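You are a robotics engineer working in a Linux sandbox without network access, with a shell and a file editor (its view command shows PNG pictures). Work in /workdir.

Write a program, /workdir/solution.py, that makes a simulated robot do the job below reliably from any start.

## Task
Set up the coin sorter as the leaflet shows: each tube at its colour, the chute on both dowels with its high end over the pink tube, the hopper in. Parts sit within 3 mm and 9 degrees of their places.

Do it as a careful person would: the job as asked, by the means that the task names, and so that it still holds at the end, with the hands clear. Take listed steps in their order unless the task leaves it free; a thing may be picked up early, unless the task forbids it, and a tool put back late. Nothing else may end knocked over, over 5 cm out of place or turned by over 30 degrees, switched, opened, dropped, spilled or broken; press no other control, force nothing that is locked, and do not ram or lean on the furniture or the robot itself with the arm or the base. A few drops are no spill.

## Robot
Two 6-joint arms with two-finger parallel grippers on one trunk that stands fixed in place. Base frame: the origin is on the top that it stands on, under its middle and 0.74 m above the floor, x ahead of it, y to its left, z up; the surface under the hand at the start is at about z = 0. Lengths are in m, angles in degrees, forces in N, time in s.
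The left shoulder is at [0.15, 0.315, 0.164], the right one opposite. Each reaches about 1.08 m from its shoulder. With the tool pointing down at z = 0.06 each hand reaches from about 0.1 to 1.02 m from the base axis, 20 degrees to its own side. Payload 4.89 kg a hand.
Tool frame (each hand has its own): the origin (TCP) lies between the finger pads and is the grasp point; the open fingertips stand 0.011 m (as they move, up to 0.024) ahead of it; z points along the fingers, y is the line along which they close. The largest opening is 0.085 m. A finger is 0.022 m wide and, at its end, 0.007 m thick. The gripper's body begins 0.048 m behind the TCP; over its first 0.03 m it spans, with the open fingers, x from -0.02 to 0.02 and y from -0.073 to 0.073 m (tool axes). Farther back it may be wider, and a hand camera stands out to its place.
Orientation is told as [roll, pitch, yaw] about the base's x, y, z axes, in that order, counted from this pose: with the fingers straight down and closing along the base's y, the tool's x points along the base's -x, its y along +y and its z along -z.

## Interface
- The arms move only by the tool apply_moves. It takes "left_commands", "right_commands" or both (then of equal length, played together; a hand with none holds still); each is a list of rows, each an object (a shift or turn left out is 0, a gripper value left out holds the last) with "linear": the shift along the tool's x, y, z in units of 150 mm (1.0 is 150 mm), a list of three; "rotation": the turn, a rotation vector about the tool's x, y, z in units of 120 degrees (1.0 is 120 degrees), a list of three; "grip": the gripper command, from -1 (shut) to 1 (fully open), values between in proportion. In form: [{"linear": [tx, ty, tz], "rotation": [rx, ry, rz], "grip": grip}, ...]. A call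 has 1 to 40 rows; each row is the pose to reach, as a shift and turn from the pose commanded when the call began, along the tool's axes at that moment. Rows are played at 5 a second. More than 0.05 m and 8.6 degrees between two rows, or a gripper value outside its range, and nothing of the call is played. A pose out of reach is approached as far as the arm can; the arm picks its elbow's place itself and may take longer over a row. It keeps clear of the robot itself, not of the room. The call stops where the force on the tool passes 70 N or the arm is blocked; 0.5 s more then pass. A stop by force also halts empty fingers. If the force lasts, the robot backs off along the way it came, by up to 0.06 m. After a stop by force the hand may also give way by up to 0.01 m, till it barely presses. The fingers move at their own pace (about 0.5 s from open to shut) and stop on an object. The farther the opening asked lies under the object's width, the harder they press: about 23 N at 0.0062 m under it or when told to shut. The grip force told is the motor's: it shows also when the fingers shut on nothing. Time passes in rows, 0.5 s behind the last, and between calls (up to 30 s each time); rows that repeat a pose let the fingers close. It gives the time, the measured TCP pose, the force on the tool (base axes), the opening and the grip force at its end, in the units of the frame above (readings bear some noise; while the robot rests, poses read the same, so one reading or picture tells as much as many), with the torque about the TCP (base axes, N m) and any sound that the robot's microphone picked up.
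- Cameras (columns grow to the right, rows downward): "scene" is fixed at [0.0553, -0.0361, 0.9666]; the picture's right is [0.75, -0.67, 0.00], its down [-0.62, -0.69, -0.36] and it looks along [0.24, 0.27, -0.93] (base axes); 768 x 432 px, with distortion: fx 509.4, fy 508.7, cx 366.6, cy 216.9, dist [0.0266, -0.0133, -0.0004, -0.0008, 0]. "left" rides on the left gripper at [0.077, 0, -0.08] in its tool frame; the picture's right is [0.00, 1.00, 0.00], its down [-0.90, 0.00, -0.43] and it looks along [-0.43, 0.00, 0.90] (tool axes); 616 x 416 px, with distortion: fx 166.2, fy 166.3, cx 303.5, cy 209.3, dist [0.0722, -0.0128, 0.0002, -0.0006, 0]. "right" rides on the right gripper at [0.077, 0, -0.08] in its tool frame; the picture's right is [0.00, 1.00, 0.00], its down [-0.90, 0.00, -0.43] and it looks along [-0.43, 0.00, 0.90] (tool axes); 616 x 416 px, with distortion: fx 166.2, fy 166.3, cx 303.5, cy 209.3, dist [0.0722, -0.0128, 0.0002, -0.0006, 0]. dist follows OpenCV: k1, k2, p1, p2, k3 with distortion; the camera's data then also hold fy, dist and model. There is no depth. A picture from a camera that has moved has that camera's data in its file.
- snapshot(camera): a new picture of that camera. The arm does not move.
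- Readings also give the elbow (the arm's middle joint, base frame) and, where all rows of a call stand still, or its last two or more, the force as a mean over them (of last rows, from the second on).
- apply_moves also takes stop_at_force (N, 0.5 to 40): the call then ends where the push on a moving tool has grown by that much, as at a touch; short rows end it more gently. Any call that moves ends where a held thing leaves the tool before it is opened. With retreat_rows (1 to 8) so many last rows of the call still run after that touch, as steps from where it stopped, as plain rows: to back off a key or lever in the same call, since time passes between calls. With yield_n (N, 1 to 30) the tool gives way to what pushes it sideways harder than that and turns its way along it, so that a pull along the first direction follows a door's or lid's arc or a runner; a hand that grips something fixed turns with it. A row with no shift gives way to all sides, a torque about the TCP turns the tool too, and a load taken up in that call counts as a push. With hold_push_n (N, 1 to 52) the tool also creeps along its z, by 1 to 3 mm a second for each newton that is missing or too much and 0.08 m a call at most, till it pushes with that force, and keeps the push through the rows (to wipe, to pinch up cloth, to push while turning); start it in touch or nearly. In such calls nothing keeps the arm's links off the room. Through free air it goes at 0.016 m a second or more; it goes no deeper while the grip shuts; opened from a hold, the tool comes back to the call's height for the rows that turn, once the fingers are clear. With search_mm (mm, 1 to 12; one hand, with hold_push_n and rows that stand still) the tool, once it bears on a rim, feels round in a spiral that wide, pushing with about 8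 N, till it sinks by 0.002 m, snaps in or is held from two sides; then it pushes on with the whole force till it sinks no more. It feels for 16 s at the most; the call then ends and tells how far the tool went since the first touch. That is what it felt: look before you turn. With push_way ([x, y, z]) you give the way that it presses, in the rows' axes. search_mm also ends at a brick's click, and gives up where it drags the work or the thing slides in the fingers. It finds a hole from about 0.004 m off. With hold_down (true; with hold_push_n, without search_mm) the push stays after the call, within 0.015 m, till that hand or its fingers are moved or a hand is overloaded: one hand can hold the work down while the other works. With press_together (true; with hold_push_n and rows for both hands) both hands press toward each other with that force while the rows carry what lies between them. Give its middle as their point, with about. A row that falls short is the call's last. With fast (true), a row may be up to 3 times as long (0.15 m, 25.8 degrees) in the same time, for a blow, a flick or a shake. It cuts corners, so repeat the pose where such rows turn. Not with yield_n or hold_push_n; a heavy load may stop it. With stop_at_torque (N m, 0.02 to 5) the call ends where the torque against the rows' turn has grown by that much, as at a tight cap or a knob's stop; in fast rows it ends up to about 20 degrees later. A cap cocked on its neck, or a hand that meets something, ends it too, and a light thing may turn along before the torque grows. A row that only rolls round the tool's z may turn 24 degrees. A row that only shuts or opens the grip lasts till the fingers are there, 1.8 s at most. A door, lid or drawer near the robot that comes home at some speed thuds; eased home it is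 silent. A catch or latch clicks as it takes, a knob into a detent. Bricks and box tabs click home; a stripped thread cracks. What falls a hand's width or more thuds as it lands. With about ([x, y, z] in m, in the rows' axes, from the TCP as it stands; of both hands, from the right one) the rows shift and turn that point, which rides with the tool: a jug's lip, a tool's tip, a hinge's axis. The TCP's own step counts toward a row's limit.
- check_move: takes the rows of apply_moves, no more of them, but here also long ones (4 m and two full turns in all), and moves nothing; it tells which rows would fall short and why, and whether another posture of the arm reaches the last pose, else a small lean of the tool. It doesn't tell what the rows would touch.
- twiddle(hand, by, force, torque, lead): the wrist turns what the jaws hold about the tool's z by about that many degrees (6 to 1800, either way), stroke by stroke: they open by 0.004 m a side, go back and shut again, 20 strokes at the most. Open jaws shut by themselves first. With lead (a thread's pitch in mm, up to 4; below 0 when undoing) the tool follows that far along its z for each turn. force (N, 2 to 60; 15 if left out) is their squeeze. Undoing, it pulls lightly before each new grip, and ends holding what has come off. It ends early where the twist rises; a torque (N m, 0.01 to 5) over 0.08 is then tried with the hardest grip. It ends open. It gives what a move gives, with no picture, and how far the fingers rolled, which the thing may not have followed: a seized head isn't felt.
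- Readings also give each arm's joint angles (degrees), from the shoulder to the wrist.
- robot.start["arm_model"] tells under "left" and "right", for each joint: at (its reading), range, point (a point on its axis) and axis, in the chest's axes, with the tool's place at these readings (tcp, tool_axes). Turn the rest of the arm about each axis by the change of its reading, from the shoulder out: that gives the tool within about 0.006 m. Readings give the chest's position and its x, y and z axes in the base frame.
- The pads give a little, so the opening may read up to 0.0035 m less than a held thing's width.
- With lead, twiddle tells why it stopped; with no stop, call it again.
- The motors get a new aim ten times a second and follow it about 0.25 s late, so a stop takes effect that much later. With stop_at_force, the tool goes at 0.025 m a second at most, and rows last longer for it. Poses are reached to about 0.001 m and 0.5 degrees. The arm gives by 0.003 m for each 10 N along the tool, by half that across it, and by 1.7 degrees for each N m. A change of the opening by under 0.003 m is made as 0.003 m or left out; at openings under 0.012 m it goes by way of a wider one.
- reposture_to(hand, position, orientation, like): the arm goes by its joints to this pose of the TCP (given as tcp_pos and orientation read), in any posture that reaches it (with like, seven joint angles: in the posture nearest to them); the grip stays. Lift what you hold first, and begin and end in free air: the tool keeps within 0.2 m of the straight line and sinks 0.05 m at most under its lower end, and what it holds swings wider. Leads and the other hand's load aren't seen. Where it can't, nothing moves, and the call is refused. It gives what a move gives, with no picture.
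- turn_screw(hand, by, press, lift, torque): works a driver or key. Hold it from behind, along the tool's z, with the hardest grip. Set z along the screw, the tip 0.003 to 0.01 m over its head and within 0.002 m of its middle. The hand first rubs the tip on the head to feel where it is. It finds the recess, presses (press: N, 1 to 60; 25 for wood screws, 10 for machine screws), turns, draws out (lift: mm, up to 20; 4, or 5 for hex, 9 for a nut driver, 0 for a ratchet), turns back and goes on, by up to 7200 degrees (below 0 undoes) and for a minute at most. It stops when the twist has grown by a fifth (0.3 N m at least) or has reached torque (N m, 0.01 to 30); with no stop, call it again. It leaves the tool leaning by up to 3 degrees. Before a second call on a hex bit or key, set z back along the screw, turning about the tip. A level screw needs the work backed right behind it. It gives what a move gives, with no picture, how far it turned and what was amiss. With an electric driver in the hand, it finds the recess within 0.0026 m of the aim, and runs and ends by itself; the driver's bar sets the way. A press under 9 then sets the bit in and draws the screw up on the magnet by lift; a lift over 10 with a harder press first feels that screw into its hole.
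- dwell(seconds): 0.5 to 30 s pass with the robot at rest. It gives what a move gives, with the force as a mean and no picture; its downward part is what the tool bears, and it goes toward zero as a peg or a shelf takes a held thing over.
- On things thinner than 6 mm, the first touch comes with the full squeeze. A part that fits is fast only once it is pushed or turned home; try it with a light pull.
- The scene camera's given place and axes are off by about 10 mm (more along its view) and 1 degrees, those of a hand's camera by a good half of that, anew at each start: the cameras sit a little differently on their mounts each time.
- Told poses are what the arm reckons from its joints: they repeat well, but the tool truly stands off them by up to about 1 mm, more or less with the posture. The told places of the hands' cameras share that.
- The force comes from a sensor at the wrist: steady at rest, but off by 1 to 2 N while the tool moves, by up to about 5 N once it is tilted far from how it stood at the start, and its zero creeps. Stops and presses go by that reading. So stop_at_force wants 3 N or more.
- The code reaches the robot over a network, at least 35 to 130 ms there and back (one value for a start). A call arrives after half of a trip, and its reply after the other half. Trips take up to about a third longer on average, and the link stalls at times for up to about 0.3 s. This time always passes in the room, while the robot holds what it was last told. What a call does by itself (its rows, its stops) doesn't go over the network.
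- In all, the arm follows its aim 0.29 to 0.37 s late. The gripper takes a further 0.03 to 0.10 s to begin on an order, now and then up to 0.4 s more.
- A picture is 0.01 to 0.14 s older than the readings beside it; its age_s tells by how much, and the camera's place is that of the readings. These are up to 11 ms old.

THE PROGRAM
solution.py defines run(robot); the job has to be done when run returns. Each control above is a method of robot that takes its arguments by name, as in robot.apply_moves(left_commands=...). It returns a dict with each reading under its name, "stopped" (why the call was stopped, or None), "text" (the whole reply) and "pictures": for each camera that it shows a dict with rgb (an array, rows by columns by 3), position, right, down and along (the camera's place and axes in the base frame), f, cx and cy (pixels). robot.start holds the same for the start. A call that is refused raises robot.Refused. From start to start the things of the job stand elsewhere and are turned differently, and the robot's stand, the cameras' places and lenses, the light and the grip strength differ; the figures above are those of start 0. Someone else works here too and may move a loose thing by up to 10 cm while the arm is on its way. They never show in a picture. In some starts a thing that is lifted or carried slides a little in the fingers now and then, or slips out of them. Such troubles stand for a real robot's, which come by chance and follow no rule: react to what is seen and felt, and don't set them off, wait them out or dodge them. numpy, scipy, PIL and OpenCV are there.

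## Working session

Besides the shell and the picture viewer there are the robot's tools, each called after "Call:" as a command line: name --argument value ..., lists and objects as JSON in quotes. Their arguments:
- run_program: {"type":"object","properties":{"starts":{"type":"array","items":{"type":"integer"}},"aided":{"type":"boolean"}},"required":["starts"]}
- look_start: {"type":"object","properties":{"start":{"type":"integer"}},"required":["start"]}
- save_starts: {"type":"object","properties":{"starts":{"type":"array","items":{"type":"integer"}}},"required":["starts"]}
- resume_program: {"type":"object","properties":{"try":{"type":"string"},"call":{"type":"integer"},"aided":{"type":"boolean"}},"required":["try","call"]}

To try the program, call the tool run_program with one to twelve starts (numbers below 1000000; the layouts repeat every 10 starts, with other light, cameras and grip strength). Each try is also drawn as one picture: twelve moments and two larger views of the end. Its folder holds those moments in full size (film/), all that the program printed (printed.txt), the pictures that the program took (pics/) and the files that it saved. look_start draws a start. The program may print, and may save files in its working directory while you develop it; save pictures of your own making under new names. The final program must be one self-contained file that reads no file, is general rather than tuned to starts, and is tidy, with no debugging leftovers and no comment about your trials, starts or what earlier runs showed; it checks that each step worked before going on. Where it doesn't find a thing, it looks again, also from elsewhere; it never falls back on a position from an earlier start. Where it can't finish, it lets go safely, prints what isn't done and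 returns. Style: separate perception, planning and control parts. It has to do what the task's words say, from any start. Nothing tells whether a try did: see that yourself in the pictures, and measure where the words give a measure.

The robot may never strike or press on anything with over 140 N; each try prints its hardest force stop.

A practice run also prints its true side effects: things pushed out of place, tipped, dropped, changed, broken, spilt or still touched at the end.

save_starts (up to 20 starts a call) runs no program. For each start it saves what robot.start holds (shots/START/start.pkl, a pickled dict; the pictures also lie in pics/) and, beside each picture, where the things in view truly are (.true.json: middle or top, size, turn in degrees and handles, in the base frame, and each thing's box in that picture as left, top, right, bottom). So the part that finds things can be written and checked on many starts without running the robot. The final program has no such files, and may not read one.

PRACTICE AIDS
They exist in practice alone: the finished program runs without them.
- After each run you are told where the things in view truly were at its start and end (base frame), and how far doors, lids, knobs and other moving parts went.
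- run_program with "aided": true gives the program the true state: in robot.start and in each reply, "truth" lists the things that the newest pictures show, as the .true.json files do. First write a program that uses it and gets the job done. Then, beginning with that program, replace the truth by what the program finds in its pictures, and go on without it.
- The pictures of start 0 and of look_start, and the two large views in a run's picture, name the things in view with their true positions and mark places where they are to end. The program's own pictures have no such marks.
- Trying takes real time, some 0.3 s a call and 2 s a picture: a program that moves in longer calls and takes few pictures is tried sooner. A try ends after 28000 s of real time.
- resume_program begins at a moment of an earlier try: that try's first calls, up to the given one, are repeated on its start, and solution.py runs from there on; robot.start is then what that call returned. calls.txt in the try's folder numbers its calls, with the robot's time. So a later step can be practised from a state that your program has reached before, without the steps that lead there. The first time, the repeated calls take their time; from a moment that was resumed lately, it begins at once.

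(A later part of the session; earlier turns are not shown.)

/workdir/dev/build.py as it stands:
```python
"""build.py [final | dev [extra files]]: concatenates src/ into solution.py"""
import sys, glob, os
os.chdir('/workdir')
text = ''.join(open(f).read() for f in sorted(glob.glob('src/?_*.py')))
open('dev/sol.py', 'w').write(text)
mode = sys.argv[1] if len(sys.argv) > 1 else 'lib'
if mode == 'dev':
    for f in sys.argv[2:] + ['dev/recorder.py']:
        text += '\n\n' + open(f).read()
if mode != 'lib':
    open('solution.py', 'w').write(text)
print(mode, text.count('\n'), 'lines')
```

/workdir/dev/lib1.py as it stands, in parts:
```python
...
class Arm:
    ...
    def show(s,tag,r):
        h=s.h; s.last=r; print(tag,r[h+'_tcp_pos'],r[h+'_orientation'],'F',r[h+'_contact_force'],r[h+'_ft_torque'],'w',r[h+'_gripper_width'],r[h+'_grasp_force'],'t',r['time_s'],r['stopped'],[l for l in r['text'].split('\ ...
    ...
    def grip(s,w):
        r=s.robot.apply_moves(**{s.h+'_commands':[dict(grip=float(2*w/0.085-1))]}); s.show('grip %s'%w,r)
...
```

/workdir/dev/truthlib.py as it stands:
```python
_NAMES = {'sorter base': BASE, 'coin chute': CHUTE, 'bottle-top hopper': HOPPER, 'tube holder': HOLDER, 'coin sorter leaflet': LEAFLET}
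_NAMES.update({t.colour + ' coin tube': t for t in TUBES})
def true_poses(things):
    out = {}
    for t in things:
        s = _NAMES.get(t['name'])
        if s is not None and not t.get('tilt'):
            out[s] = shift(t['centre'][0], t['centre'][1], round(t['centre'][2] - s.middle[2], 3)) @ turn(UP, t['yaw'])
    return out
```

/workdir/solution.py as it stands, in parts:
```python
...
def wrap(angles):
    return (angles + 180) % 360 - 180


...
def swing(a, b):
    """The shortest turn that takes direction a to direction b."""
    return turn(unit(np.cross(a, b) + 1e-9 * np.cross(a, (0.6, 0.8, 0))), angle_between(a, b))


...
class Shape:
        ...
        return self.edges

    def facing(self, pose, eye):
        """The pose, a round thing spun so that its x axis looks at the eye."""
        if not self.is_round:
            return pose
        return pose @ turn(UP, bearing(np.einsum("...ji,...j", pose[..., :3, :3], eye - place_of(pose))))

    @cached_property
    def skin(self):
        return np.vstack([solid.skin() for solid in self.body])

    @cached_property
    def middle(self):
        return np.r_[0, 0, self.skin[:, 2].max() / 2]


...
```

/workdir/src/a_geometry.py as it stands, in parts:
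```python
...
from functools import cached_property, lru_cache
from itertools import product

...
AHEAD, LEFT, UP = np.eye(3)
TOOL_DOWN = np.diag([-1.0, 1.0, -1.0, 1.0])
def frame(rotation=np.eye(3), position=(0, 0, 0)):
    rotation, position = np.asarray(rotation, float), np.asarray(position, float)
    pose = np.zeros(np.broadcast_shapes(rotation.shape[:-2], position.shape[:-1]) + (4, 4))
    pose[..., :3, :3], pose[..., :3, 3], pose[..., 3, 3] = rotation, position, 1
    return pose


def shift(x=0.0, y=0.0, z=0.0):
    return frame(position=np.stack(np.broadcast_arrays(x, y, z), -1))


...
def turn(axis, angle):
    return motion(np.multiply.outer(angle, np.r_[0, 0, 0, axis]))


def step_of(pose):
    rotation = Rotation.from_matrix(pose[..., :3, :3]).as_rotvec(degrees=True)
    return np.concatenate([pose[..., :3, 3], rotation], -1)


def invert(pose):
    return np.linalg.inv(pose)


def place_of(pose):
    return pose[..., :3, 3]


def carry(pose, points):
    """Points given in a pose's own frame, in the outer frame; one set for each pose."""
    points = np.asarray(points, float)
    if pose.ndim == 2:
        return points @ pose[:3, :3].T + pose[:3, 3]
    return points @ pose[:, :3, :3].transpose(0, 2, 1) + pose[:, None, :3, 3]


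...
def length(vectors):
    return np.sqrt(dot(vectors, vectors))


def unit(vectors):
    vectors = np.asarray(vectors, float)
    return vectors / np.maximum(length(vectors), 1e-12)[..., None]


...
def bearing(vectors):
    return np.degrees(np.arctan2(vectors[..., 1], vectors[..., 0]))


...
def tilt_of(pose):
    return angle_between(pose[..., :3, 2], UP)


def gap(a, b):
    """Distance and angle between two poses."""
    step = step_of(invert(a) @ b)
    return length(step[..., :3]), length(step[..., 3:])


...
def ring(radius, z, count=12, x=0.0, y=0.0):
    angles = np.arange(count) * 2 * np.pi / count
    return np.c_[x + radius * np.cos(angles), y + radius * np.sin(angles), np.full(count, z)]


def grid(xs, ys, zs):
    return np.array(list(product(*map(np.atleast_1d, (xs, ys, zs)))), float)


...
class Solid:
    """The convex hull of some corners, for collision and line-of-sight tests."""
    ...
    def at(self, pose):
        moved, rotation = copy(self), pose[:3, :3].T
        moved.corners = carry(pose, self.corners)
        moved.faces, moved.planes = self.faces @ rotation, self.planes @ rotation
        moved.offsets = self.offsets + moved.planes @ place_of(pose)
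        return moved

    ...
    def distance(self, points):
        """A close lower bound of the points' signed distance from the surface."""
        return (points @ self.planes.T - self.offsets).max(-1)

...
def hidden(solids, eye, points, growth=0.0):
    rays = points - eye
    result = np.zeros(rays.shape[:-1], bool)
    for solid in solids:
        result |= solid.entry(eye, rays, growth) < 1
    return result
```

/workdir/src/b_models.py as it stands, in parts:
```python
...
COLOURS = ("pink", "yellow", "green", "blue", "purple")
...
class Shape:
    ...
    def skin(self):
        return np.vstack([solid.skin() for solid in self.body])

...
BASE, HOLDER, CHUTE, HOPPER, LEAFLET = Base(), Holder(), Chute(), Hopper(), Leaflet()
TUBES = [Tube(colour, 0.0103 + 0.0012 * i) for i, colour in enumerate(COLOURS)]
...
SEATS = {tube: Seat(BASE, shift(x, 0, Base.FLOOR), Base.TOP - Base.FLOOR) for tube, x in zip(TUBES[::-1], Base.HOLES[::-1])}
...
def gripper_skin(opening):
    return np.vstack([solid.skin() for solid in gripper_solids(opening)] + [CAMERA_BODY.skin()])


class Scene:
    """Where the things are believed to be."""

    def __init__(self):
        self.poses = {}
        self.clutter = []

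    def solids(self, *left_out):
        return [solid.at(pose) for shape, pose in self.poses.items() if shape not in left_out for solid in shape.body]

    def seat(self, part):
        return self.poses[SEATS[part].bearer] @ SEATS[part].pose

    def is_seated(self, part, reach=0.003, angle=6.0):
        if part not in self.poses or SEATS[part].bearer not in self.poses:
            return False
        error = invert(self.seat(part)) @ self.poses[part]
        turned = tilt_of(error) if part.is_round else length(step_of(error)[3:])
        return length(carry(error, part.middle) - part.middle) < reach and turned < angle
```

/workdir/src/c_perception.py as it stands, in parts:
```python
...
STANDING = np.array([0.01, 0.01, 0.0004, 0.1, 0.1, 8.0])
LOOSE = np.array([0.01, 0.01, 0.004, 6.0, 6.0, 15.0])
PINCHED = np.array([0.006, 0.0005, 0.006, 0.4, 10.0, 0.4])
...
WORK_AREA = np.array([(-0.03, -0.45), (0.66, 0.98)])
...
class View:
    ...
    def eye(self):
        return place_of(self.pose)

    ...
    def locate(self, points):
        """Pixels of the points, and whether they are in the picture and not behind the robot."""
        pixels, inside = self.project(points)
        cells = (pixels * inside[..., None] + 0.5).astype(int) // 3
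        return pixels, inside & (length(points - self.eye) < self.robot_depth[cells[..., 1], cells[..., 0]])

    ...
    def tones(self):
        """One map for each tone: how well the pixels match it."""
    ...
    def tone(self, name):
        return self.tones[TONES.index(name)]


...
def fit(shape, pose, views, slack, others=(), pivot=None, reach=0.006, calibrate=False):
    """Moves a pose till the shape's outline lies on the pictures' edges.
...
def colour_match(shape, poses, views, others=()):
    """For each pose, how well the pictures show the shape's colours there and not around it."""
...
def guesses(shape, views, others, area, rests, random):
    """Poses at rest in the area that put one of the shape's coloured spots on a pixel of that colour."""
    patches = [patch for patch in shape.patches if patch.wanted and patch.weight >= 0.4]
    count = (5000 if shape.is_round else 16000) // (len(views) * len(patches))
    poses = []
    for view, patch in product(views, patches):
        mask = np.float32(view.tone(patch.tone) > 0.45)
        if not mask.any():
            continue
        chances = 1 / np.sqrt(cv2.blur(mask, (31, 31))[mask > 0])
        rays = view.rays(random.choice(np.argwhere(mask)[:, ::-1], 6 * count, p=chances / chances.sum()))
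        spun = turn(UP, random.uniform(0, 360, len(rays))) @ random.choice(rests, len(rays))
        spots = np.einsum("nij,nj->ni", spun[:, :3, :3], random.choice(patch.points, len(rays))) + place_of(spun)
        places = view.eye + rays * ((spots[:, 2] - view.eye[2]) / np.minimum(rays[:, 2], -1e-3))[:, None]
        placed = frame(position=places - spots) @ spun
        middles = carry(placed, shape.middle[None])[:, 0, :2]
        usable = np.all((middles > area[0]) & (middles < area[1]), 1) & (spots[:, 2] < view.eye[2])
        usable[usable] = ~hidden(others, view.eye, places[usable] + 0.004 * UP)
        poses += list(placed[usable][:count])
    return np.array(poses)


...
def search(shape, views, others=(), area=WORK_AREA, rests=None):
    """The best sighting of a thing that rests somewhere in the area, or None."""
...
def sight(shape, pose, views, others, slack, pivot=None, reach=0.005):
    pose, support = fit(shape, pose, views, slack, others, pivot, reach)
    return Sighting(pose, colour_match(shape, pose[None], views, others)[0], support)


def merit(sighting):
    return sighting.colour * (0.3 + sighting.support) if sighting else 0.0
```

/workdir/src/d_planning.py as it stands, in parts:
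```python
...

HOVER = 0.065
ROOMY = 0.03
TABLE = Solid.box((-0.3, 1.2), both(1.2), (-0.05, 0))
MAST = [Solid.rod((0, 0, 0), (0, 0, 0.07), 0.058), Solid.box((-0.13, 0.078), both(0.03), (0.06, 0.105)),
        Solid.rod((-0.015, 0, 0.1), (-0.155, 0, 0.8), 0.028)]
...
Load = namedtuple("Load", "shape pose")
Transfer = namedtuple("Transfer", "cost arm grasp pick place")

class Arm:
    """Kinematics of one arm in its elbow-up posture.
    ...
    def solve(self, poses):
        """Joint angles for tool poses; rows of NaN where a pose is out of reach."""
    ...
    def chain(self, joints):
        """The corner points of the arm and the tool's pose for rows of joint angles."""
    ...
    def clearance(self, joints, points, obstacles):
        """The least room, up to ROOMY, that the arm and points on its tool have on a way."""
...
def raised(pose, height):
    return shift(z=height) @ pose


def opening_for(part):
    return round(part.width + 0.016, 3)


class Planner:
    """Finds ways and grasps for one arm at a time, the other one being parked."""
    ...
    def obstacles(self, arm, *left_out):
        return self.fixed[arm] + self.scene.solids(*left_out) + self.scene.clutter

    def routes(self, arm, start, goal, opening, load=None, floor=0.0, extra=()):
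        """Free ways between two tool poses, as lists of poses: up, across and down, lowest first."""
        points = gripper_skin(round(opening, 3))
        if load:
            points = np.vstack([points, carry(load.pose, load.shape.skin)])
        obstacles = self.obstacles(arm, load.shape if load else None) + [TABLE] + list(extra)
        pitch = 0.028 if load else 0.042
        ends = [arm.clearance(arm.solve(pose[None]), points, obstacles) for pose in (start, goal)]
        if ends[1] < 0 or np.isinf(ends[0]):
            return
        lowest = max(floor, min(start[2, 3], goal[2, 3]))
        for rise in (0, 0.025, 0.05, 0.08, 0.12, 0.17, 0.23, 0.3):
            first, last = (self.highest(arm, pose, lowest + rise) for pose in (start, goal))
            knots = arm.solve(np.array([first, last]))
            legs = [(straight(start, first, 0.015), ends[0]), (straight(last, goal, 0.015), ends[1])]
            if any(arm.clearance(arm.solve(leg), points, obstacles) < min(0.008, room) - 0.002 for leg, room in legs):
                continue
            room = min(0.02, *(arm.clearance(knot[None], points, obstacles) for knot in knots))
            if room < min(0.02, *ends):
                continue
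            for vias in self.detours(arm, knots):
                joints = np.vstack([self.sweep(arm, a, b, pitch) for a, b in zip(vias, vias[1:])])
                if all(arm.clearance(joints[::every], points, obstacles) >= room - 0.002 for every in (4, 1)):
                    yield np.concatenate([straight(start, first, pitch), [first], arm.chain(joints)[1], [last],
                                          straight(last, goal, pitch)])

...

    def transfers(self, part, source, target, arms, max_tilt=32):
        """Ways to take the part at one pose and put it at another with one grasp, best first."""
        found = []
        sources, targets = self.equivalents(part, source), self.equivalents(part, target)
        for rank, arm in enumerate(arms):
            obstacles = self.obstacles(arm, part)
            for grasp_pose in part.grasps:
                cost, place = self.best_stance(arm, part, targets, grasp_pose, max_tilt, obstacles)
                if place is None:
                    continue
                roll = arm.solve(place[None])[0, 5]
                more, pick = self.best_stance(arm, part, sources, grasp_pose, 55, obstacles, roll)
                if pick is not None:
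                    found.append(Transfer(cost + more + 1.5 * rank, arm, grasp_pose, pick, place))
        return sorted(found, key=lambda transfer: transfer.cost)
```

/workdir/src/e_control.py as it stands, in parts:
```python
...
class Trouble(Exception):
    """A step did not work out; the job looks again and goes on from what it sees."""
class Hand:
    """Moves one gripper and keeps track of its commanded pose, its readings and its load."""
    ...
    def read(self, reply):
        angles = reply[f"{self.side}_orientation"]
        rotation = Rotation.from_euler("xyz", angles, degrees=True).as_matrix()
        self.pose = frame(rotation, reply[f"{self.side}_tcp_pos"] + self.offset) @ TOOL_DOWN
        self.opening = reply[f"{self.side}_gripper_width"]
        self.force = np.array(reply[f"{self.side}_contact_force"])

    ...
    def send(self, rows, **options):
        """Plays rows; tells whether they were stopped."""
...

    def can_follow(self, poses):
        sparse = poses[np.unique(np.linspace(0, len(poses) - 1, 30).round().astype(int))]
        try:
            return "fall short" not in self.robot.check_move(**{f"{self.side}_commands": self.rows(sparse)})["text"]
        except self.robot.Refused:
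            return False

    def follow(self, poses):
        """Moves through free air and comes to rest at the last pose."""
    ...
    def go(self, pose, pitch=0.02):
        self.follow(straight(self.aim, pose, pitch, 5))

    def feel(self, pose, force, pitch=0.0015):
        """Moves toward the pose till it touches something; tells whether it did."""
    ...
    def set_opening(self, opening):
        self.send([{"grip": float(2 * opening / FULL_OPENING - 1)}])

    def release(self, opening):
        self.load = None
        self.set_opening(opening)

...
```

View /workdir/dev/a.png

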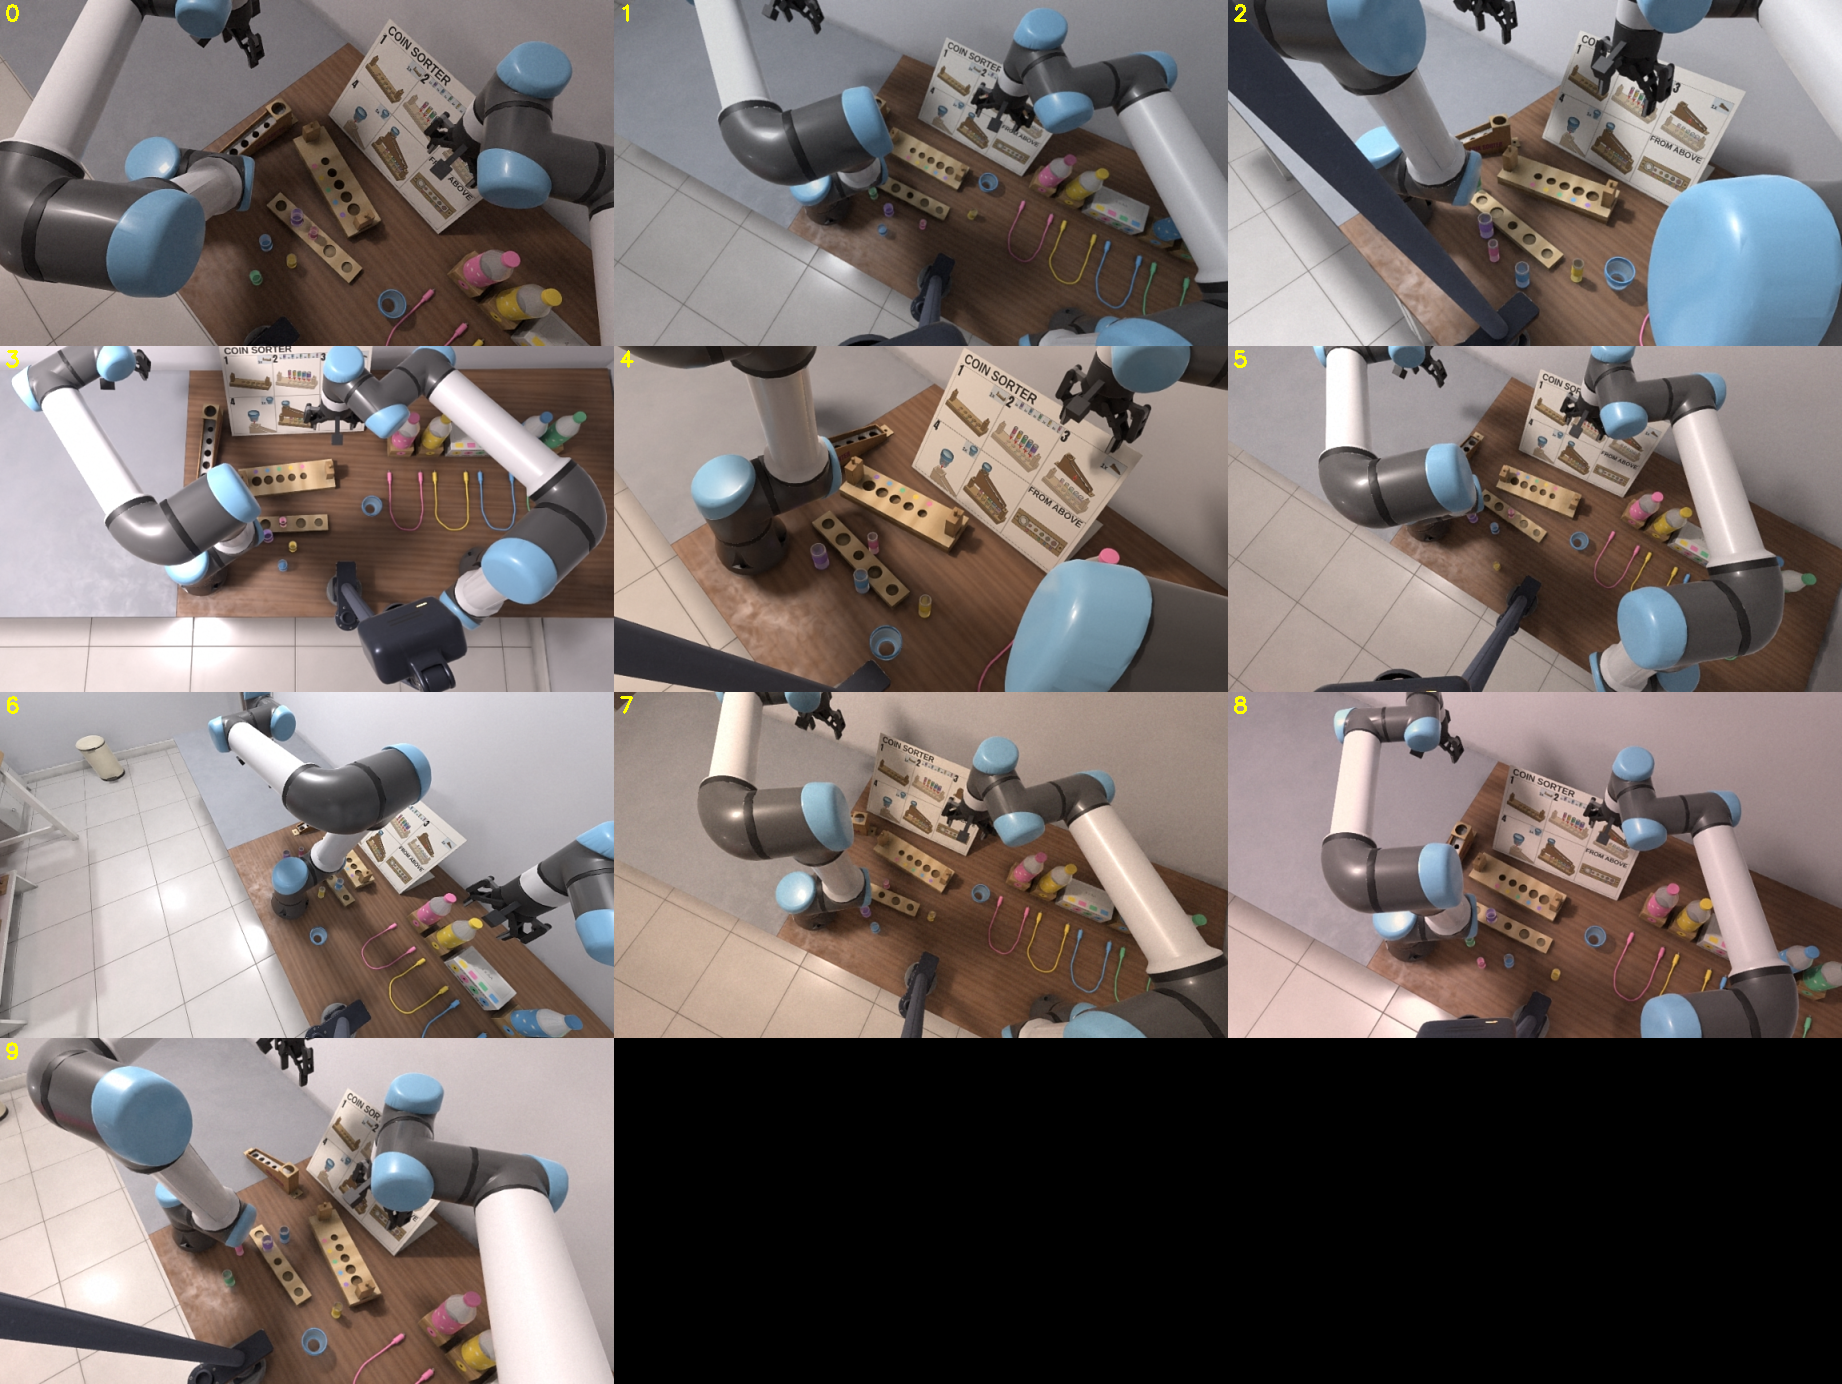

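```bash
cd /workdir && python - <<'E'
import re
def sub(fn, a, b, n=1):
    t=open(fn).read(); assert t.count(a)>=1, (fn,a); open(fn,'w').write(t.replace(a,b) if n==0 else t.replace(a,b,n))

sub('src/a_geometry.py','from itertools import product','from itertools import islice, product')

# ---- scene
t=open('src/b_models.py').read()
t=t[:t.index('class Scene:')]+'''class Scene:
    """Where the things are believed to be, which parts are in their seats, and where the table is bare."""

    def __init__(self):
        self.poses = {}
        self.seated = set()
        self.clutter = []
        self.spots = np.zeros((0, 3))

    def solids(self, *left_out):
        return [solid.at(pose) for shape, pose in self.poses.items() if shape not in left_out for solid in shape.body]

    def middle(self, shape):
        return carry(self.poses[shape], shape.middle)

    def riders(self, shape):
        """The thing and all that is seated on it."""
        return [shape] + [rider for part in self.seated if SEATS[part].bearer is shape for rider in self.riders(part)]

    def put(self, shape, pose):
        for rider in self.riders(shape)[1:]:
            self.poses[rider] = pose @ invert(self.poses[shape]) @ self.poses[rider]
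        self.poses[shape] = pose

    def seat(self, part):
        return self.poses[SEATS[part].bearer] @ SEATS[part].pose

    def is_at_seat(self, part, pose):
        error = invert(self.seat(part)) @ pose
        turned = tilt_of(error) if part.is_round else length(step_of(error)[3:])
        return length(carry(error, part.middle) - part.middle) < 0.003 and turned < 6
'''
open('src/b_models.py','w').write(t)

# ---- perception
sub('src/c_perception.py','''        usable[usable] = ~hidden(''','''        covered = np.any([solid.distance(np.c_[middles, np.zeros(len(rays))]) < 1e-3 for solid in others], 0)
        usable &= covered == (carry(spun, shape.body[0].corners)[..., 2].min(1) > 0.002)
        usable[usable] = ~hidden(''')
open('src/c_perception.py','a').write('''

def exposure(shape, pose, view, others):
    """The share of the thing that a picture could show, less for a thing that is far off."""
    points = carry(pose, shape.skin[::max(len(shape.skin) // 60, 1)])
    seen = view.locate(points)[1] & ~hidden(others, view.eye, points + 0.004 * unit(view.eye - points))
    return np.mean(seen * np.minimum(0.3 / length(points - view.eye), 1) ** 2)


def votes(views, points, others, mask_of):
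    """For each point, in how many views it falls on the mask, and how many show it at all."""
    hits, counts = np.zeros((2, *points.shape[:-1]))
    for view in views:
        pixels, seen = view.locate(points)
        seen[seen] = ~hidden(others, view.eye, points[seen], 0.005)
        columns, rows = np.moveaxis((pixels * seen[..., None] + 0.5).astype(int), -1, 0)
        hits, counts = hits + seen * mask_of(view)[rows, columns], counts + seen
    return hits, counts


def find_clutter(views, known):
    """Columns round tall, coloured things that are no part of the job."""
    def coloured(view):
        return cv2.dilate(np.uint8(view.tones[:len(COLOURS)].max(0) > 0.4), np.ones((5, 5)))

    points = grid(*(np.arange(low, high, 0.015) for low, high in WORK_AREA.T), np.arange(0.09, 0.24, 0.015))
    hits, counts = votes(views, points, known, coloured)
    points = points[(hits >= 3) & (hits > 0.85 * counts)]
    points = points[np.all([solid.distance(points) > 0.03 for solid in known], 0)]
    cells = np.unique(points[:, :2] // 0.06, axis=0, return_inverse=True)[1]
    clumps = [points[cells == cell] for cell in set(cells) if np.sum(cells == cell) >= 3]
    rim = ring(0.02, 0.02, 8)[:, None]
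    return [Solid(*(clump + rim), *((clump + rim) * (1, 1, 0))) for clump in clumps]


def find_bare_spots(views, known):
    """Places with bare table top all round them."""
    spots = grid(*(np.arange(low, high, 0.03) for low, high in WORK_AREA.T), 0)
    around = np.vstack([ring(0.02, 0, 8), ring(0.045, 0, 16), ring(0, 0, 1)])
    hits, counts = votes(views, spots[:, None] + around, known, lambda view: view.tone("table") > 0.15)
    return spots[np.all(hits > 0.6 * counts, 1)]


class Tracker:
    """Keeps the scene in step with what the hands' cameras show."""

    CONVINCING = 0.36

    def __init__(self, scene):
        self.scene = scene

    def others(self, shape):
        return self.scene.solids(shape)

    def find(self, shape, views, area=WORK_AREA, fallen=False, better_than=0.0):
        """Searches the views for a thing; tells whether it was found."""
        rests = shape.stands + shape.falls * fallen
        sighting = search(shape, views, self.scene.solids(*self.scene.riders(shape)), area, rests)
        found = merit(sighting) > max(self.CONVINCING, better_than)
        if found:
            self.scene.put(shape, sighting.pose)
        return found

    def confirm(self, shape, views):
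        """Refines the pose of a thing that should be in the views, following it if it was moved."""
        pose = self.scene.poses[shape]
        sighting = sight(shape, pose, views, self.others(shape), STANDING if tilt_of(pose) < 3 else LOOSE)
        area = self.scene.middle(shape)[:2] + np.c_[[-0.13, 0.13]]
        if merit(sighting) < 0.55 and self.find(shape, views, area, True, merit(sighting) + 0.08):
            return True
        if merit(sighting) > self.CONVINCING:
            self.scene.put(shape, sighting.pose)
        return merit(sighting) > self.CONVINCING

    def watch(self, view, *left_out):
        """Follows loose things that the view shows to have left their places."""
        for shape, pose in list(self.scene.poses.items()):
            if shape in left_out or shape in self.scene.seated or exposure(shape, pose, view, self.others(shape)) < 0.5:
                continue
            if colour_match(shape, pose[None], [view], self.others(shape))[0] < 0.45:
                self.find(shape, [view], self.scene.middle(shape)[:2] + np.c_[[-0.13, 0.13]], True, 0.45)

    def calibrate(self, views):
        """Fits the camera's place on the hand to views of the base; tells whether they all agree."""
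        camera, pose, others = views[0].camera, self.scene.poses[BASE], self.others(BASE)
        for _ in range(2):
            pose = fit(BASE, pose, views, STANDING * (1, 1, 2, 1, 1, 1), others, reach=0.008, calibrate=True)[0]
        supports = [fit(BASE, pose, [view], STANDING / 100, others)[1] for view in views]
        camera.is_calibrated = min(supports) > 0.3
        if camera.is_calibrated:
            self.scene.put(BASE, pose)
        else:
            camera.correction = np.eye(4)
        return camera.is_calibrated

    def held(self, load, view):
        """The load as it now sits in the fingers, where it may have slid down or swung."""
        part, tool = load.shape, view.tool
        first = tool @ load.pose
        best = sight(part, first, [view], (), PINCHED, tool, 0.003)
        if merit(best) < 0.6:
            slid = [shift(z=-drop) @ tool @ turn(LEFT, angle) @ load.pose
                    for drop, angle in product((0, 0.005, 0.01), (0, -10, 10))]
            best = max([best] + [sight(part, pose, [view], (), PINCHED, tool) for pose in slid], key=merit)
        self.scene.poses[part] = best.pose if merit(best) > self.CONVINCING else first
        return load._replace(pose=invert(tool) @ self.scene.poses[part])
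''')

# ---- planner
sub('src/d_planning.py','''        for rise in (0, 0.025, 0.05, 0.08, 0.12, 0.17, 0.23, 0.3):''','''        for margin, rise in product((0.02, 0.006), (0, 0.025, 0.05, 0.08, 0.12, 0.17, 0.23, 0.3)):''')
sub('src/d_planning.py','''room = min(0.02, *(arm''','''room = min(margin, *(arm''')
sub('src/d_planning.py','''if room < min(0.02, *ends):''','''if room < min(margin, *ends):''')
sub('src/d_planning.py','''load=None, floor=0.0, extra=()):''','''load=None, floor=0.0):''')
sub('src/d_planning.py',''' + [TABLE] + list(extra)''',''' + [TABLE]''')
sub('src/d_planning.py','''"cost arm grasp pick place"''','''"cost arm grasp pick place to_seat"''')
sub('src/d_planning.py','''    def transfers(self, part, source, target, arms, max_tilt=32):
        """Ways to take the part at one pose and put it at another with one grasp, best first."""
        found = []
''','''    def transfers(self, part, source, target, arms, to_seat=True):
        """Ways to take the part at one pose and put it at another with one grasp, best first."""
        found, max_tilt = [], 32 if to_seat else 55
''')
sub('src/d_planning.py','''grasp_pose, pick, place))''','''grasp_pose, pick, place, to_seat))''')
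open('src/d_planning.py','a').write('''
    def free_spots(self, part, near):
        """Poses for setting the part down on bare table, the nearest first."""
        spots = self.scene.spots
        for solid in self.scene.solids(part) + self.scene.clutter + MAST + [arm.foot for arm in self.arms]:
            spots = spots[solid.distance(spots + 0.01 * UP) > length(part.skin[:, :2]).max() + 0.035]
        return frame(position=spots[np.argsort(length(spots - near))])

    def moves(self, part, arms):
        """Transfers that bring the part to its seat, then such that set it down where one of those can begin."""
        source, seat = self.scene.poses[part], self.scene.seat(part)
        yield from self.transfers(part, source, seat, arms)
        rest = part.falls[0] if tilt_of(source) > 135 else turn(UP, bearing(seat[:, 0]))
        for spot in self.free_spots(part, (place_of(source) + place_of(seat)) / 2)[:40:2]:
            relays = self.transfers(part, source, spot @ rest, arms, False)
            if relays and self.transfers(part, spot @ turn(UP, bearing(seat[:, 0])), seat, arms):
                yield from relays[:2]


def overhead(place, height, heading):
    """The upright tool pose that has its camera about over a place."""
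    return shift(place[0], place[1], height) @ turn(UP, heading) @ shift(0.07) @ TOOL_DOWN


def viewpoints(place, heights=(0.17, 0.24, 0.3)):
    return [overhead(place, height, heading) for height in heights for heading in (0, 90, -90, 180)]


def calibration_poses(base):
    """Views of the base from all sides; each comes with higher ones to fall back on."""
    stances = [(0.06, 0, 0, 0.14), (-0.06, 180, 0, 0.14), (0, 90, 0, 0.15), (0, -90, 0, 0.15), (0, 0, 30, 0.17), (0, 180, 30, 0.17)]
    return [[base @ shift(x, 0, z + rise) @ turn(UP, heading) @ turn(LEFT, -pitch) @ TOOL_DOWN for rise in (0, 0.04, 0.08)]
            for x, heading, pitch, z in stances]
''')

# ---- control
sub('src/e_control.py','''    def can_follow(self, poses):
        sparse = poses[np.unique(np.linspace(0, len(poses) - 1, 30).round().astype(int))]
''','''    def can_follow(self, *legs):
        picks = [np.unique(np.linspace(0, len(leg) - 1, 40 // len(legs)).round().astype(int)) for leg in legs]
        sparse = np.concatenate([leg[chosen] for leg, chosen in zip(legs, picks)])
''')
open('src/e_control.py','a').write('''

class Rig:
    """Moves the working hand about the scene while the other one is parked."""

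    def __init__(self, robot, scene):
        chest, model = np.array(robot.start["chest position"]), robot.start["arm_model"]
        arms = [Arm(side, chest + model[side]["point"][0]) for side in ("left", "right")]
        self.hand, self.idle = (Hand(robot, arm) for arm in arms)
        self.scene, self.planner = scene, Planner(scene, arms)

    @property
    def arms(self):
        return self.hand.arm, self.idle.arm

    def way_to(self, goal, *onward):
        """A free way to the pose which the robot can follow, and the onward legs after it; or None."""
        hand, floor = self.hand, 0.0 if BASE in self.scene.poses else SURVEY_HEIGHT
        ways = self.planner.routes(hand.arm, hand.aim, goal, hand.opening, hand.load, floor)
        return next((way for way in islice(ways, 4) if hand.can_follow(way, *onward)), None)

    def reach(self, goals):
        """Goes to the first of the poses that it can; tells whether there was one."""
        for goal in goals:
            way = self.way_to(goal)
            if way is not None:
                self.hand.follow(way)
                return True
        return False

    def travel(self, goal):
        if not self.reach([goal]):
            raise Trouble(f"the {self.hand.side} hand has no free way")

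    def park(self):
        self.travel(self.hand.arm.chain(self.hand.arm.parked[None])[1][0])

    def change_hands(self):
        self.park()
        self.hand, self.idle = self.idle, self.hand

    def look(self):
        arm = self.hand.arm
        joints = arm.solve(self.hand.pose[None])[0]
        own = [arm.foot] if np.isnan(joints).any() else arm.solids(joints)[0][:4]
        return self.hand.look(own + MAST + self.idle.arm.solids(self.idle.arm.parked)[0])

    def tour(self, stops):
        """A view from each stop that can be reached; a stop is a list of poses to choose from."""
        return [self.look() for goals in stops if self.reach(goals)]
''')
sub('src/d_planning.py','''HOVER = 0.065
''','''HOVER = 0.065
SURVEY_HEIGHT = 0.30
''')
E
cat > src/f_job.py <<'E'


# ======================================================================================
# The job
# ======================================================================================

class Job:
    """Finds the things, then takes each part to its seat in the leaflet's order."""

    TRIES = 6

    def __init__(self, robot):
        self.scene = Scene()
        self.tracker = Tracker(self.scene)
        self.rig = Rig(robot, self.scene)

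    @property
    def hand(self):
        return self.rig.hand

    # ---------------------------------------------------------------------------- looking

    def find_base(self):
        """Looks over the table from a safe height, with one hand and then with the other."""
        for _ in range(3):
            self.rig.change_hands()
            across = (-0.03, 0.13, 0.29) if self.hand.side == "right" else (0.65, 0.45, 0.2)
            views = self.rig.tour([overhead((x, y), SURVEY_HEIGHT, 0) for x in (0.24, 0.3)] for y in across)
            if views and self.tracker.find(BASE, views):
                self.tracker.find(LEAFLET, views)
                return views
        raise Trouble("the base is not to be seen")

    def calibrate(self):
        """Learns how the working hand's camera sits; gives the views that this took."""
        for _ in range(3):
            views = self.rig.tour(calibration_poses(self.scene.poses[BASE]))
            if len(views) >= 2 and self.tracker.calibrate(views):
                return views
            self.rig.reach(viewpoints(self.scene.middle(BASE), (0.24, 0.3)))
            self.tracker.confirm(BASE, [self.rig.look()])
        raise Trouble(f"the {self.hand.side} camera gives no steady view of the base")

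    def use(self, arm):
        if arm is not self.hand.arm:
            self.rig.change_hands()
        if self.hand.camera.cast is None:
            self.rig.tour([viewpoints(self.scene.middle(BASE), (SURVEY_HEIGHT,))])
        if not self.hand.camera.is_calibrated:
            self.calibrate()

    def survey(self):
        views = self.find_base()
        views += self.calibrate()
        x, y, _ = self.scene.middle(BASE)
        views += self.rig.tour(viewpoints((x - back, y + aside), (0.2, 0.3))
                               for back, aside in ((0.05, 0.24), (0.2, 0.12), (0.2, -0.05), (0.12, -0.24)))
        for shape in (LEAFLET, HOLDER, CHUTE, HOPPER, *TUBES[::-1]):
            self.tracker.find(shape, views)
        self.scene.clutter = find_clutter(views, self.scene.solids())
        self.scene.spots = find_bare_spots(views, self.scene.solids())
        for part in SEATS:
            if part not in self.scene.poses:
                self.hunt(part, place_of(self.scene.poses[BASE]))

    def hunt(self, shape, near):
        """Looks for a thing from more and more places, the nearest first, with either hand."""
        places = grid(np.arange(0.1, 0.6, 0.17), np.arange(-0.3, 0.9, 0.17), 0)
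        places = [near] + sorted(places, key=lambda place: length(place - near))
        for batch in (places[:6], places[6:]):
            for arm in self.rig.arms:
                self.use(arm)
                views = []
                for place in batch:
                    if self.rig.reach(viewpoints(place)):
                        views = views[-1:] + [self.rig.look()]
                        if self.tracker.find(shape, views, fallen=True):
                            return
        raise Trouble(f"the {shape.name} is not to be seen")

    def observe(self, shape):
        """Looks at a thing from where the hand is; gives the motion from where it was believed to be."""
        before, view = self.scene.poses[shape], self.rig.look()
        if self.hand.load:
            self.hand.load = self.tracker.held(self.hand.load, view)
        if not self.tracker.confirm(shape, [view]):
            self.lost.append(shape)
            raise Trouble(f"the {shape.name} is not where it was")
        self.tracker.watch(view, shape, self.hand.load and self.hand.load.shape)
        return self.scene.poses[shape] @ invert(before)

    # ---------------------------------------------------------------------------- handling

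    def approach(self, part):
        """Brings a hand over the part for the best transfer that the robot can follow through."""
        for transfer in islice(self.rig.planner.moves(part, self.rig.arms), 12):
            arm, pick, place = transfer.arm, transfer.pick, transfer.place
            over_pick, over_place = raised(pick, HOVER), raised(place, HOVER)
            load = Load(part, invert(transfer.grasp))
            carrying = next(self.rig.planner.routes(arm, over_pick, over_place, part.width, load), None)
            if carrying is None:
                continue
            self.use(arm)
            self.hand.set_opening(opening_for(part))
            way = self.rig.way_to(over_pick, np.array([pick, over_pick]), np.concatenate([carrying, [place]]))
            if way is not None:
                self.hand.follow(way)
                return transfer
        raise Trouble(f"no hand can bring the {part.name} to its place")

    def pick(self, part):
        """Takes the part up; gives the transfer that its grasp was chosen for."""
        for _ in range(4):
            transfer = self.approach(part)
            pick = aligned(part, self.observe(part), transfer.pick)
            if gap(pick, transfer.pick)[0] < 0.006 and self.rig.planner.can_descend(self.hand.arm, part, pick):
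                break
        else:
            raise Trouble(f"the {part.name} does not stay where it is")
        self.hand.go(raised(pick, HOVER - 0.01))
        if self.hand.feel(pick, 5, 0.004):
            raise Trouble(f"the fingers met something on their way to the {part.name}")
        pick = aligned(part, self.observe(part), pick)
        offset = gap(pick, self.hand.pose)[0]
        if offset > 0.007:
            raise Trouble(f"the {part.name} is not between the fingers")
        if offset > 0.0012:
            self.hand.go(pick)
        self.hand.grip(Load(part, invert(transfer.grasp)))
        self.hand.go(raised(self.hand.aim, HOVER), 0.01)
        self.hand.load = self.tracker.held(self.hand.load, self.rig.look())
        return transfer

    def insert(self, transfer):
        """Lines the held part up with its seat by sight and lowers it in by touch."""
        part = self.hand.load.shape
        seat = SEATS[part]
        on_bearer = invert(self.scene.poses[seat.bearer]) @ transfer.place @ invert(transfer.grasp)

        def tool_at(height):
            return raised(self.scene.poses[seat.bearer] @ on_bearer @ invert(self.hand.load.pose), height)

        def height_left():
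            return self.hand.pose[2, 3] - tool_at(0)[2, 3]

        self.rig.travel(tool_at(HOVER))
        self.observe(seat.bearer)
        for _ in range(3):
            self.hand.go(tool_at(seat.depth + 0.006), 0.012)
            self.observe(seat.bearer)
            if gap(tool_at(height_left()), self.hand.pose)[0] < 0.0005:
                break
        self.hand.feel(tool_at(-0.004), 4)
        print(f"   first touch {1000 * height_left():.1f}")
        if height_left() > 0.003:
            self.hand.search(0.004, 8)
            print(f"   after search {1000 * height_left():.1f}")
        if height_left() > 0.003:
            raise Trouble(f"the {part.name} does not go in")
        self.hand.release(opening_for(part))
        self.scene.poses[part] = self.scene.seat(part)
        self.scene.seated.add(part)
        self.hand.go(raised(self.hand.aim, HOVER), 0.012)
        self.rig.look()

    def run(self):
        self.lost = []
        self.survey()
        for part in SEATS:
            print(part.name)
            self.insert(self.pick(part))
        self.rig.park()


def run(robot):
    Job(robot).run()
E
python - <<'E'
def sub(fn, a, b, n=1):
    t=open(fn).read(); assert t.count(a)>=1, (fn,a); open(fn,'w').write(t.replace(a,b,n))
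sub('/workdir/src/d_planning.py','''def opening_for(part):''','''def aligned(part, movement, tool):
    """A tool pose for grasping the part, after the part has been seen to have made a movement."""
    if part.is_round and tilt_of(movement) < 0.5 and gap(movement, np.eye(4))[1] < 1e-3:
        return movement @ tool
    return movement @ tool


def opening_for(part):''')
sub('/workdir/src/d_planning.py','''    def free_spots(''','''    def can_descend(self, arm, part, pick):
        joints = arm.solve(raised(pick, np.linspace(0, HOVER, 4)))
        return arm.clearance(joints, gripper_skin(opening_for(part)), self.obstacles(arm, part)) > 0

    def free_spots(''')
sub('/workdir/src/e_control.py','''    def release(self''','''    def grip(self, load):
        self.set_opening(0.0)
        self.send([{}])
        if abs(self.opening - load.shape.width) > 0.004:
            self.set_opening(opening_for(load.shape))
            raise Trouble(f"the fingers did not close on the {load.shape.name}")
        self.load = load

    def release(self''')
E
grep -n "grip" dev/*.py runs/006_start0/*.py 2>/dev/null | head; ls runs/006_start0; tail -30 runs/006_start0/calls.txt | cut -c1-200
```

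```text
dev/fit0.py:22:def gripmask(v):
dev/fit0.py:33:            ui=np.clip(uv,0,[615,415]).astype(int); ok&=gripmask(v)[ui[:,1],ui[:,0]]==0
dev/lib0.py:10:    def rows(s,p,R,grip=None,step=0.045,rstep=8):
dev/lib0.py:14:        if grip is not None:
dev/lib0.py:15:            for r in rows: r['grip']=grip
dev/lib0.py:17:    def go(s,p,o,grip=None,step=0.045,**kw):
dev/lib0.py:20:        r=s.robot.apply_moves(**{s.h+'_commands':s.rows(p,R,grip,step)},**kw)
dev/lib0.py:21:        s.sync(r); print('go',s.h,np.round(p,4),o if np.ndim(o)==1 else '','->',r[s.h+'_tcp_pos'],r[s.h+'_orientation'],r['stopped'],list(r['pictures']),'t',r['time_s'],round(time.time()-t,2),r[s.h+'_joint angles'],r[s.h+'_contact_force'],r[s.h+'_gripper_width'])
dev/lib1.py:15:        h=s.h; s.last=r; print(tag,r[h+'_tcp_pos'],r[h+'_orientation'],'F',r[h+'_contact_force'],r[h+'_ft_torque'],'w',r[h+'_gripper_width'],r[h+'_grasp_force'],'t',r['time_s'],r['stopped'],[l for l in r['text'].split('\n') if not l.startswith(('left','right','chest','time'))])
dev/lib1.py:24:    def grip(s,w):
calls.txt
film
film.png
log.pkl
pics
printed.txt
solution.py
116 180.4 s apply_moves
117 181.9 s apply_moves
118 181.9 s snapshot
119 185.5 s apply_moves
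120 185.5 s snapshot
121 186.6 s apply_moves
122 188.3 s apply_moves
123 188.4 s snapshot
124 191.7 s apply_moves
125 195.2 s apply_moves
126 196.3 s apply_moves
127 197.6 s apply_moves
128 197.6 s snapshot
129 198.6 s apply_moves
130 198.6 s snapshot
131 200.1 s apply_moves
132 200.2 s snapshot
133 202.3 s apply_moves
134 205.4 s apply_moves
135 206.7 s apply_moves
136 206.7 s snapshot
137 210.6 s apply_moves
138 210.7 s snapshot
139 212.2 s apply_moves
140 213.7 s apply_moves
141 213.8 s snapshot
142 217.3 s apply_moves
143 217.3 s snapshot
144 219.0 s apply_moves
145 219.1 s snapshot
```

```bash
cd /workdir && cat > dev/ed.py <<'E'
def sub(fn, a, b, n=1):
    import glob
    fn=glob.glob('/workdir/src/%s_*.py'%fn)[0] if len(fn)==1 else fn
    t=open(fn).read(); assert t.count(a)>=1, (fn,a); assert n!=1 or t.count(a)==1,(t.count(a),a); open(fn,'w').write(t.replace(a,b))
def cut(fn, a, b, new=''):
    """replace from marker a up to (not including) marker b"""
    import glob
    fn=glob.glob('/workdir/src/%s_*.py'%fn)[0] if len(fn)==1 else fn
    t=open(fn).read(); assert t.count(a)==1,(t.count(a),a); i=t.index(a); j=len(t) if b is None else t.index(b,i+len(a)); open(fn,'w').write(t[:i]+new+t[j:])
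E
cat > dev/debug.py <<'E'
_T = {}; _RAW = {}
def _err(shape, pose):
    t = _RAW.get(shape)
    if t is None: return 'no truth'
    e = (carry(pose, shape.middle) - t['centre']) * 1000
    s = 'err %.1f %.1f %.1f' % tuple(e)
    if not shape.is_round: s += ' yaw %.2f' % wrap(bearing(pose[:, 0]) - t['yaw'])
    if t.get('tilt') or tilt_of(pose) > 1: s += ' tilt %.1f/%s' % (tilt_of(pose), t.get('tilt'))
    return s
_last = [None]
_sight = sight
def _wrap():
    import time
    f0, c0, h0, k0, s0, l0 = Tracker.find, Tracker.confirm, Tracker.held, Tracker.calibrate, search, Hand.look
    def look(self, *a, **k):
        v = l0(self, *a, **k); r = self.robot.log[-1][2]
        for t in r.get('truth', ()):
            if t['name'] in _NAMES: _RAW[_NAMES[t['name']]] = t
        _notes.append(dict(i=len(self.robot.log) - 1, side=self.side, opening=self.opening, load=self.load and (self.load.shape.name, self.load.pose),
                           corr=self.camera.correction, cast=self.camera.cast, poses={s.name: p for s, p in _job[0].scene.poses.items()}))
        v.n = len(self.robot.log); return v
    def search_(*a, **k):
        _last[0] = s0(*a, **k); return _last[0]
    def desc(shape, s): return 'none' if s is None else 'c%.2f s%.2f m%.2f %s' % (s.colour, s.support, merit(s), _err(shape, s.pose))
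    def find(self, shape, views, *a, **k):
        t = time.time(); r = f0(self, shape, views, *a, **k)
        print('   [%d] find' % views[-1].n, shape.name, len(views), r, desc(shape, _last[0]), '%.1fs' % (time.time() - t)); return r
    def confirm(self, shape, views, *a, **k):
        r = c0(self, shape, views, *a, **k); p = self.scene.poses[shape]
        s = _sight(shape, p, views, self.others(shape), STANDING / 100)
        print('   [%d] confirm' % views[-1].n, shape.name, r, desc(shape, s)); return r
    def held(self, load, view, *a, **k):
        r = h0(self, load, view, *a, **k); s = _sight(load.shape, view.tool @ r.pose, [view], (), STANDING / 100)
        print('   [%d] held' % view.n, load.shape.name, desc(load.shape, s), 'slid', (step_of(r.pose @ invert(load.pose)) * [1e3, 1e3, 1e3, 1, 1, 1]).round(1)[[0, 2, 4]]); return r
    def calibrate(self, views):
        r = k0(self, views); p = self.scene.poses[BASE]
        print('   [%d] calibrate' % views[-1].n, r, (step_of(views[0].camera.correction) * [1e3, 1e3, 1e3, 1, 1, 1]).round(1), _err(BASE, p),
              np.round([fit(BASE, p, [v], STANDING / 100, self.others(BASE))[1] for v in views], 2)); return r
    Tracker.find, Tracker.confirm, Tracker.held, Tracker.calibrate, Hand.look = find, confirm, held, calibrate, look
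    globals()['search'] = search_
    j0, a0 = Job.__init__, Job.approach
    def init(self, robot): _job.append(self); j0(self, robot)
    def approach(self, part, *a, **k):
        t = time.time(); x = a0(self, part, *a, **k)
        print('   approach', part.name, x.arm.side, 'cost %.1f tilt %.0f/%.0f' % (x.cost, 180 - tilt_of(x.pick), 180 - tilt_of(x.place)), 'seat' if x.to_seat else 'RELAY', '%.0fs' % (time.time() - t)); return x
    Job.__init__, Job.approach = init, approach
_notes = []; _job = []
_wrap()
E
python - <<'E'
import sys; sys.path.insert(0,'/workdir/dev')
from ed import *
cut('d','def aligned(','def opening_for(')
sub('b','''    @cached_property
    def skin(self):
        return np.vstack([solid.skin() for solid in self.body])''','''    def movement(self, before, after):
        """The motion between two poses, a round thing's spin left out."""
        if not self.is_round:
            return after @ invert(before)
        turned = swing(before[:3, 2], after[:3, 2])
        return shift(*carry(after, self.middle)) @ turned @ shift(*-carry(before, self.middle))

    @cached_property
    def skin(self):
        return np.vstack([solid.skin() for solid in self.body])''')
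sub('f','return self.scene.poses[shape] @ invert(before)','return shape.movement(before, self.scene.poses[shape])')
sub('f','aligned(part, self.observe(part), transfer.pick)','self.observe(part) @ transfer.pick')
sub('f','aligned(part, self.observe(part), pick)','self.observe(part) @ pick')
E
cat > dev/mk <<'E'
#!/bin/sh
cd /workdir && python dev/build.py dev dev/truthlib.py dev/debug.py "$@" && python -c "import ast;ast.parse(open('solution.py').read())"
E
chmod +x dev/mk; dev/mk
```

```text
dev 1602 lines
```

Call:
run_program --starts '[1]' --aided true

```text
start 1: the program ran to its end; ended at 134 s after 60 calls; force stops 0; side effects: none; picture: runs/012_start1/film.png
truly, at the start (base frame, m): sorter base middle [0.348, 0.202, 0.051], turned -93.0 degrees; pink coin tube middle [0.137, 0.108, 0.03], turned 63.0 degrees; yellow coin tube middle [0.241, -0.018, 0.03], turned 115.0 degrees; green coin tube middle [0.153, 0.297, 0.03], turned -112.0 degrees; blue coin tube middle [0.062, 0.212, 0.03], turned 63.0 degrees; purple coin tube middle [0.127, 0.225, 0.03], turned 142.0 degrees; coin chute middle [0.334, 0.444, 0.046], turned 174.0 degrees; bottle-top hopper middle [0.356, -0.019, 0.028], turned 54.0 degrees; coin sorter leaflet middle [0.563, 0.086, 0.133], turned -95.0 degrees; pink plug middle [0.352, -0.152, 0.006], turned -90.0 degrees; tube holder middle [0.208, 0.19, 0.007], turned -90.0 degrees; pink lead middle [0.249, -0.2, 0.003]
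truly, at the end (base frame, m): sorter base middle [0.348, 0.202, 0.051], turned -93.0 degrees; pink coin tube middle [0.137, 0.108, 0.03], turned 63.0 degrees; yellow coin tube middle [0.241, -0.018, 0.03], turned 115.0 degrees; green coin tube middle [0.153, 0.297, 0.03], turned -112.0 degrees; blue coin tube middle [0.062, 0.212, 0.03], turned 63.0 degrees; purple coin tube middle [0.258, 0.183, 0.033], turned 75.0 degrees; coin chute middle [0.334, 0.444, 0.046], turned 174.0 degrees; bottle-top hopper middle [0.356, -0.019, 0.028], turned 54.0 degrees; tube holder middle [0.208, 0.19, 0.007], turned -90.0 degrees; coin sorter leaflet middle [0.563, 0.086, 0.133], turned -95.0 degrees; pink plug middle [0.352, -0.152, 0.006], turned -90.0 degrees; pink lead middle [0.249, -0.2, 0.003]
 File "solution.py", line 1477, in insert
    self.rig.travel(tool_at(HOVER))
    ~~~~~~~~~~~~~~~^^^^^^^^^^^^^^^^
  File "solution.py", line 1313, in travel
    if not self.reach([goal]):
           ~~~~~~~~~~^^^^^^^^
  File "solution.py", line 1308, in reach
    self.hand.follow(way)
    ~~~~~~~~~~~~~~~~^^^^^
  File "solution.py", line 1232, in follow
    stopped = self.send(self.rows(np.concatenate([part, part[-1:], part[-1:]])))
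  File "solution.py", line 1218, in send
    raise Trouble(f"the {name} slipped out of the fingers")
<run_path>.Trouble: the purple tube slipped out of the fingers

purple tube
Traceback (most recent call last):
<run_path>.Trouble: the purple tube slipped out of the fingers
calls 60 pics 16 real 99 cpu 36
```

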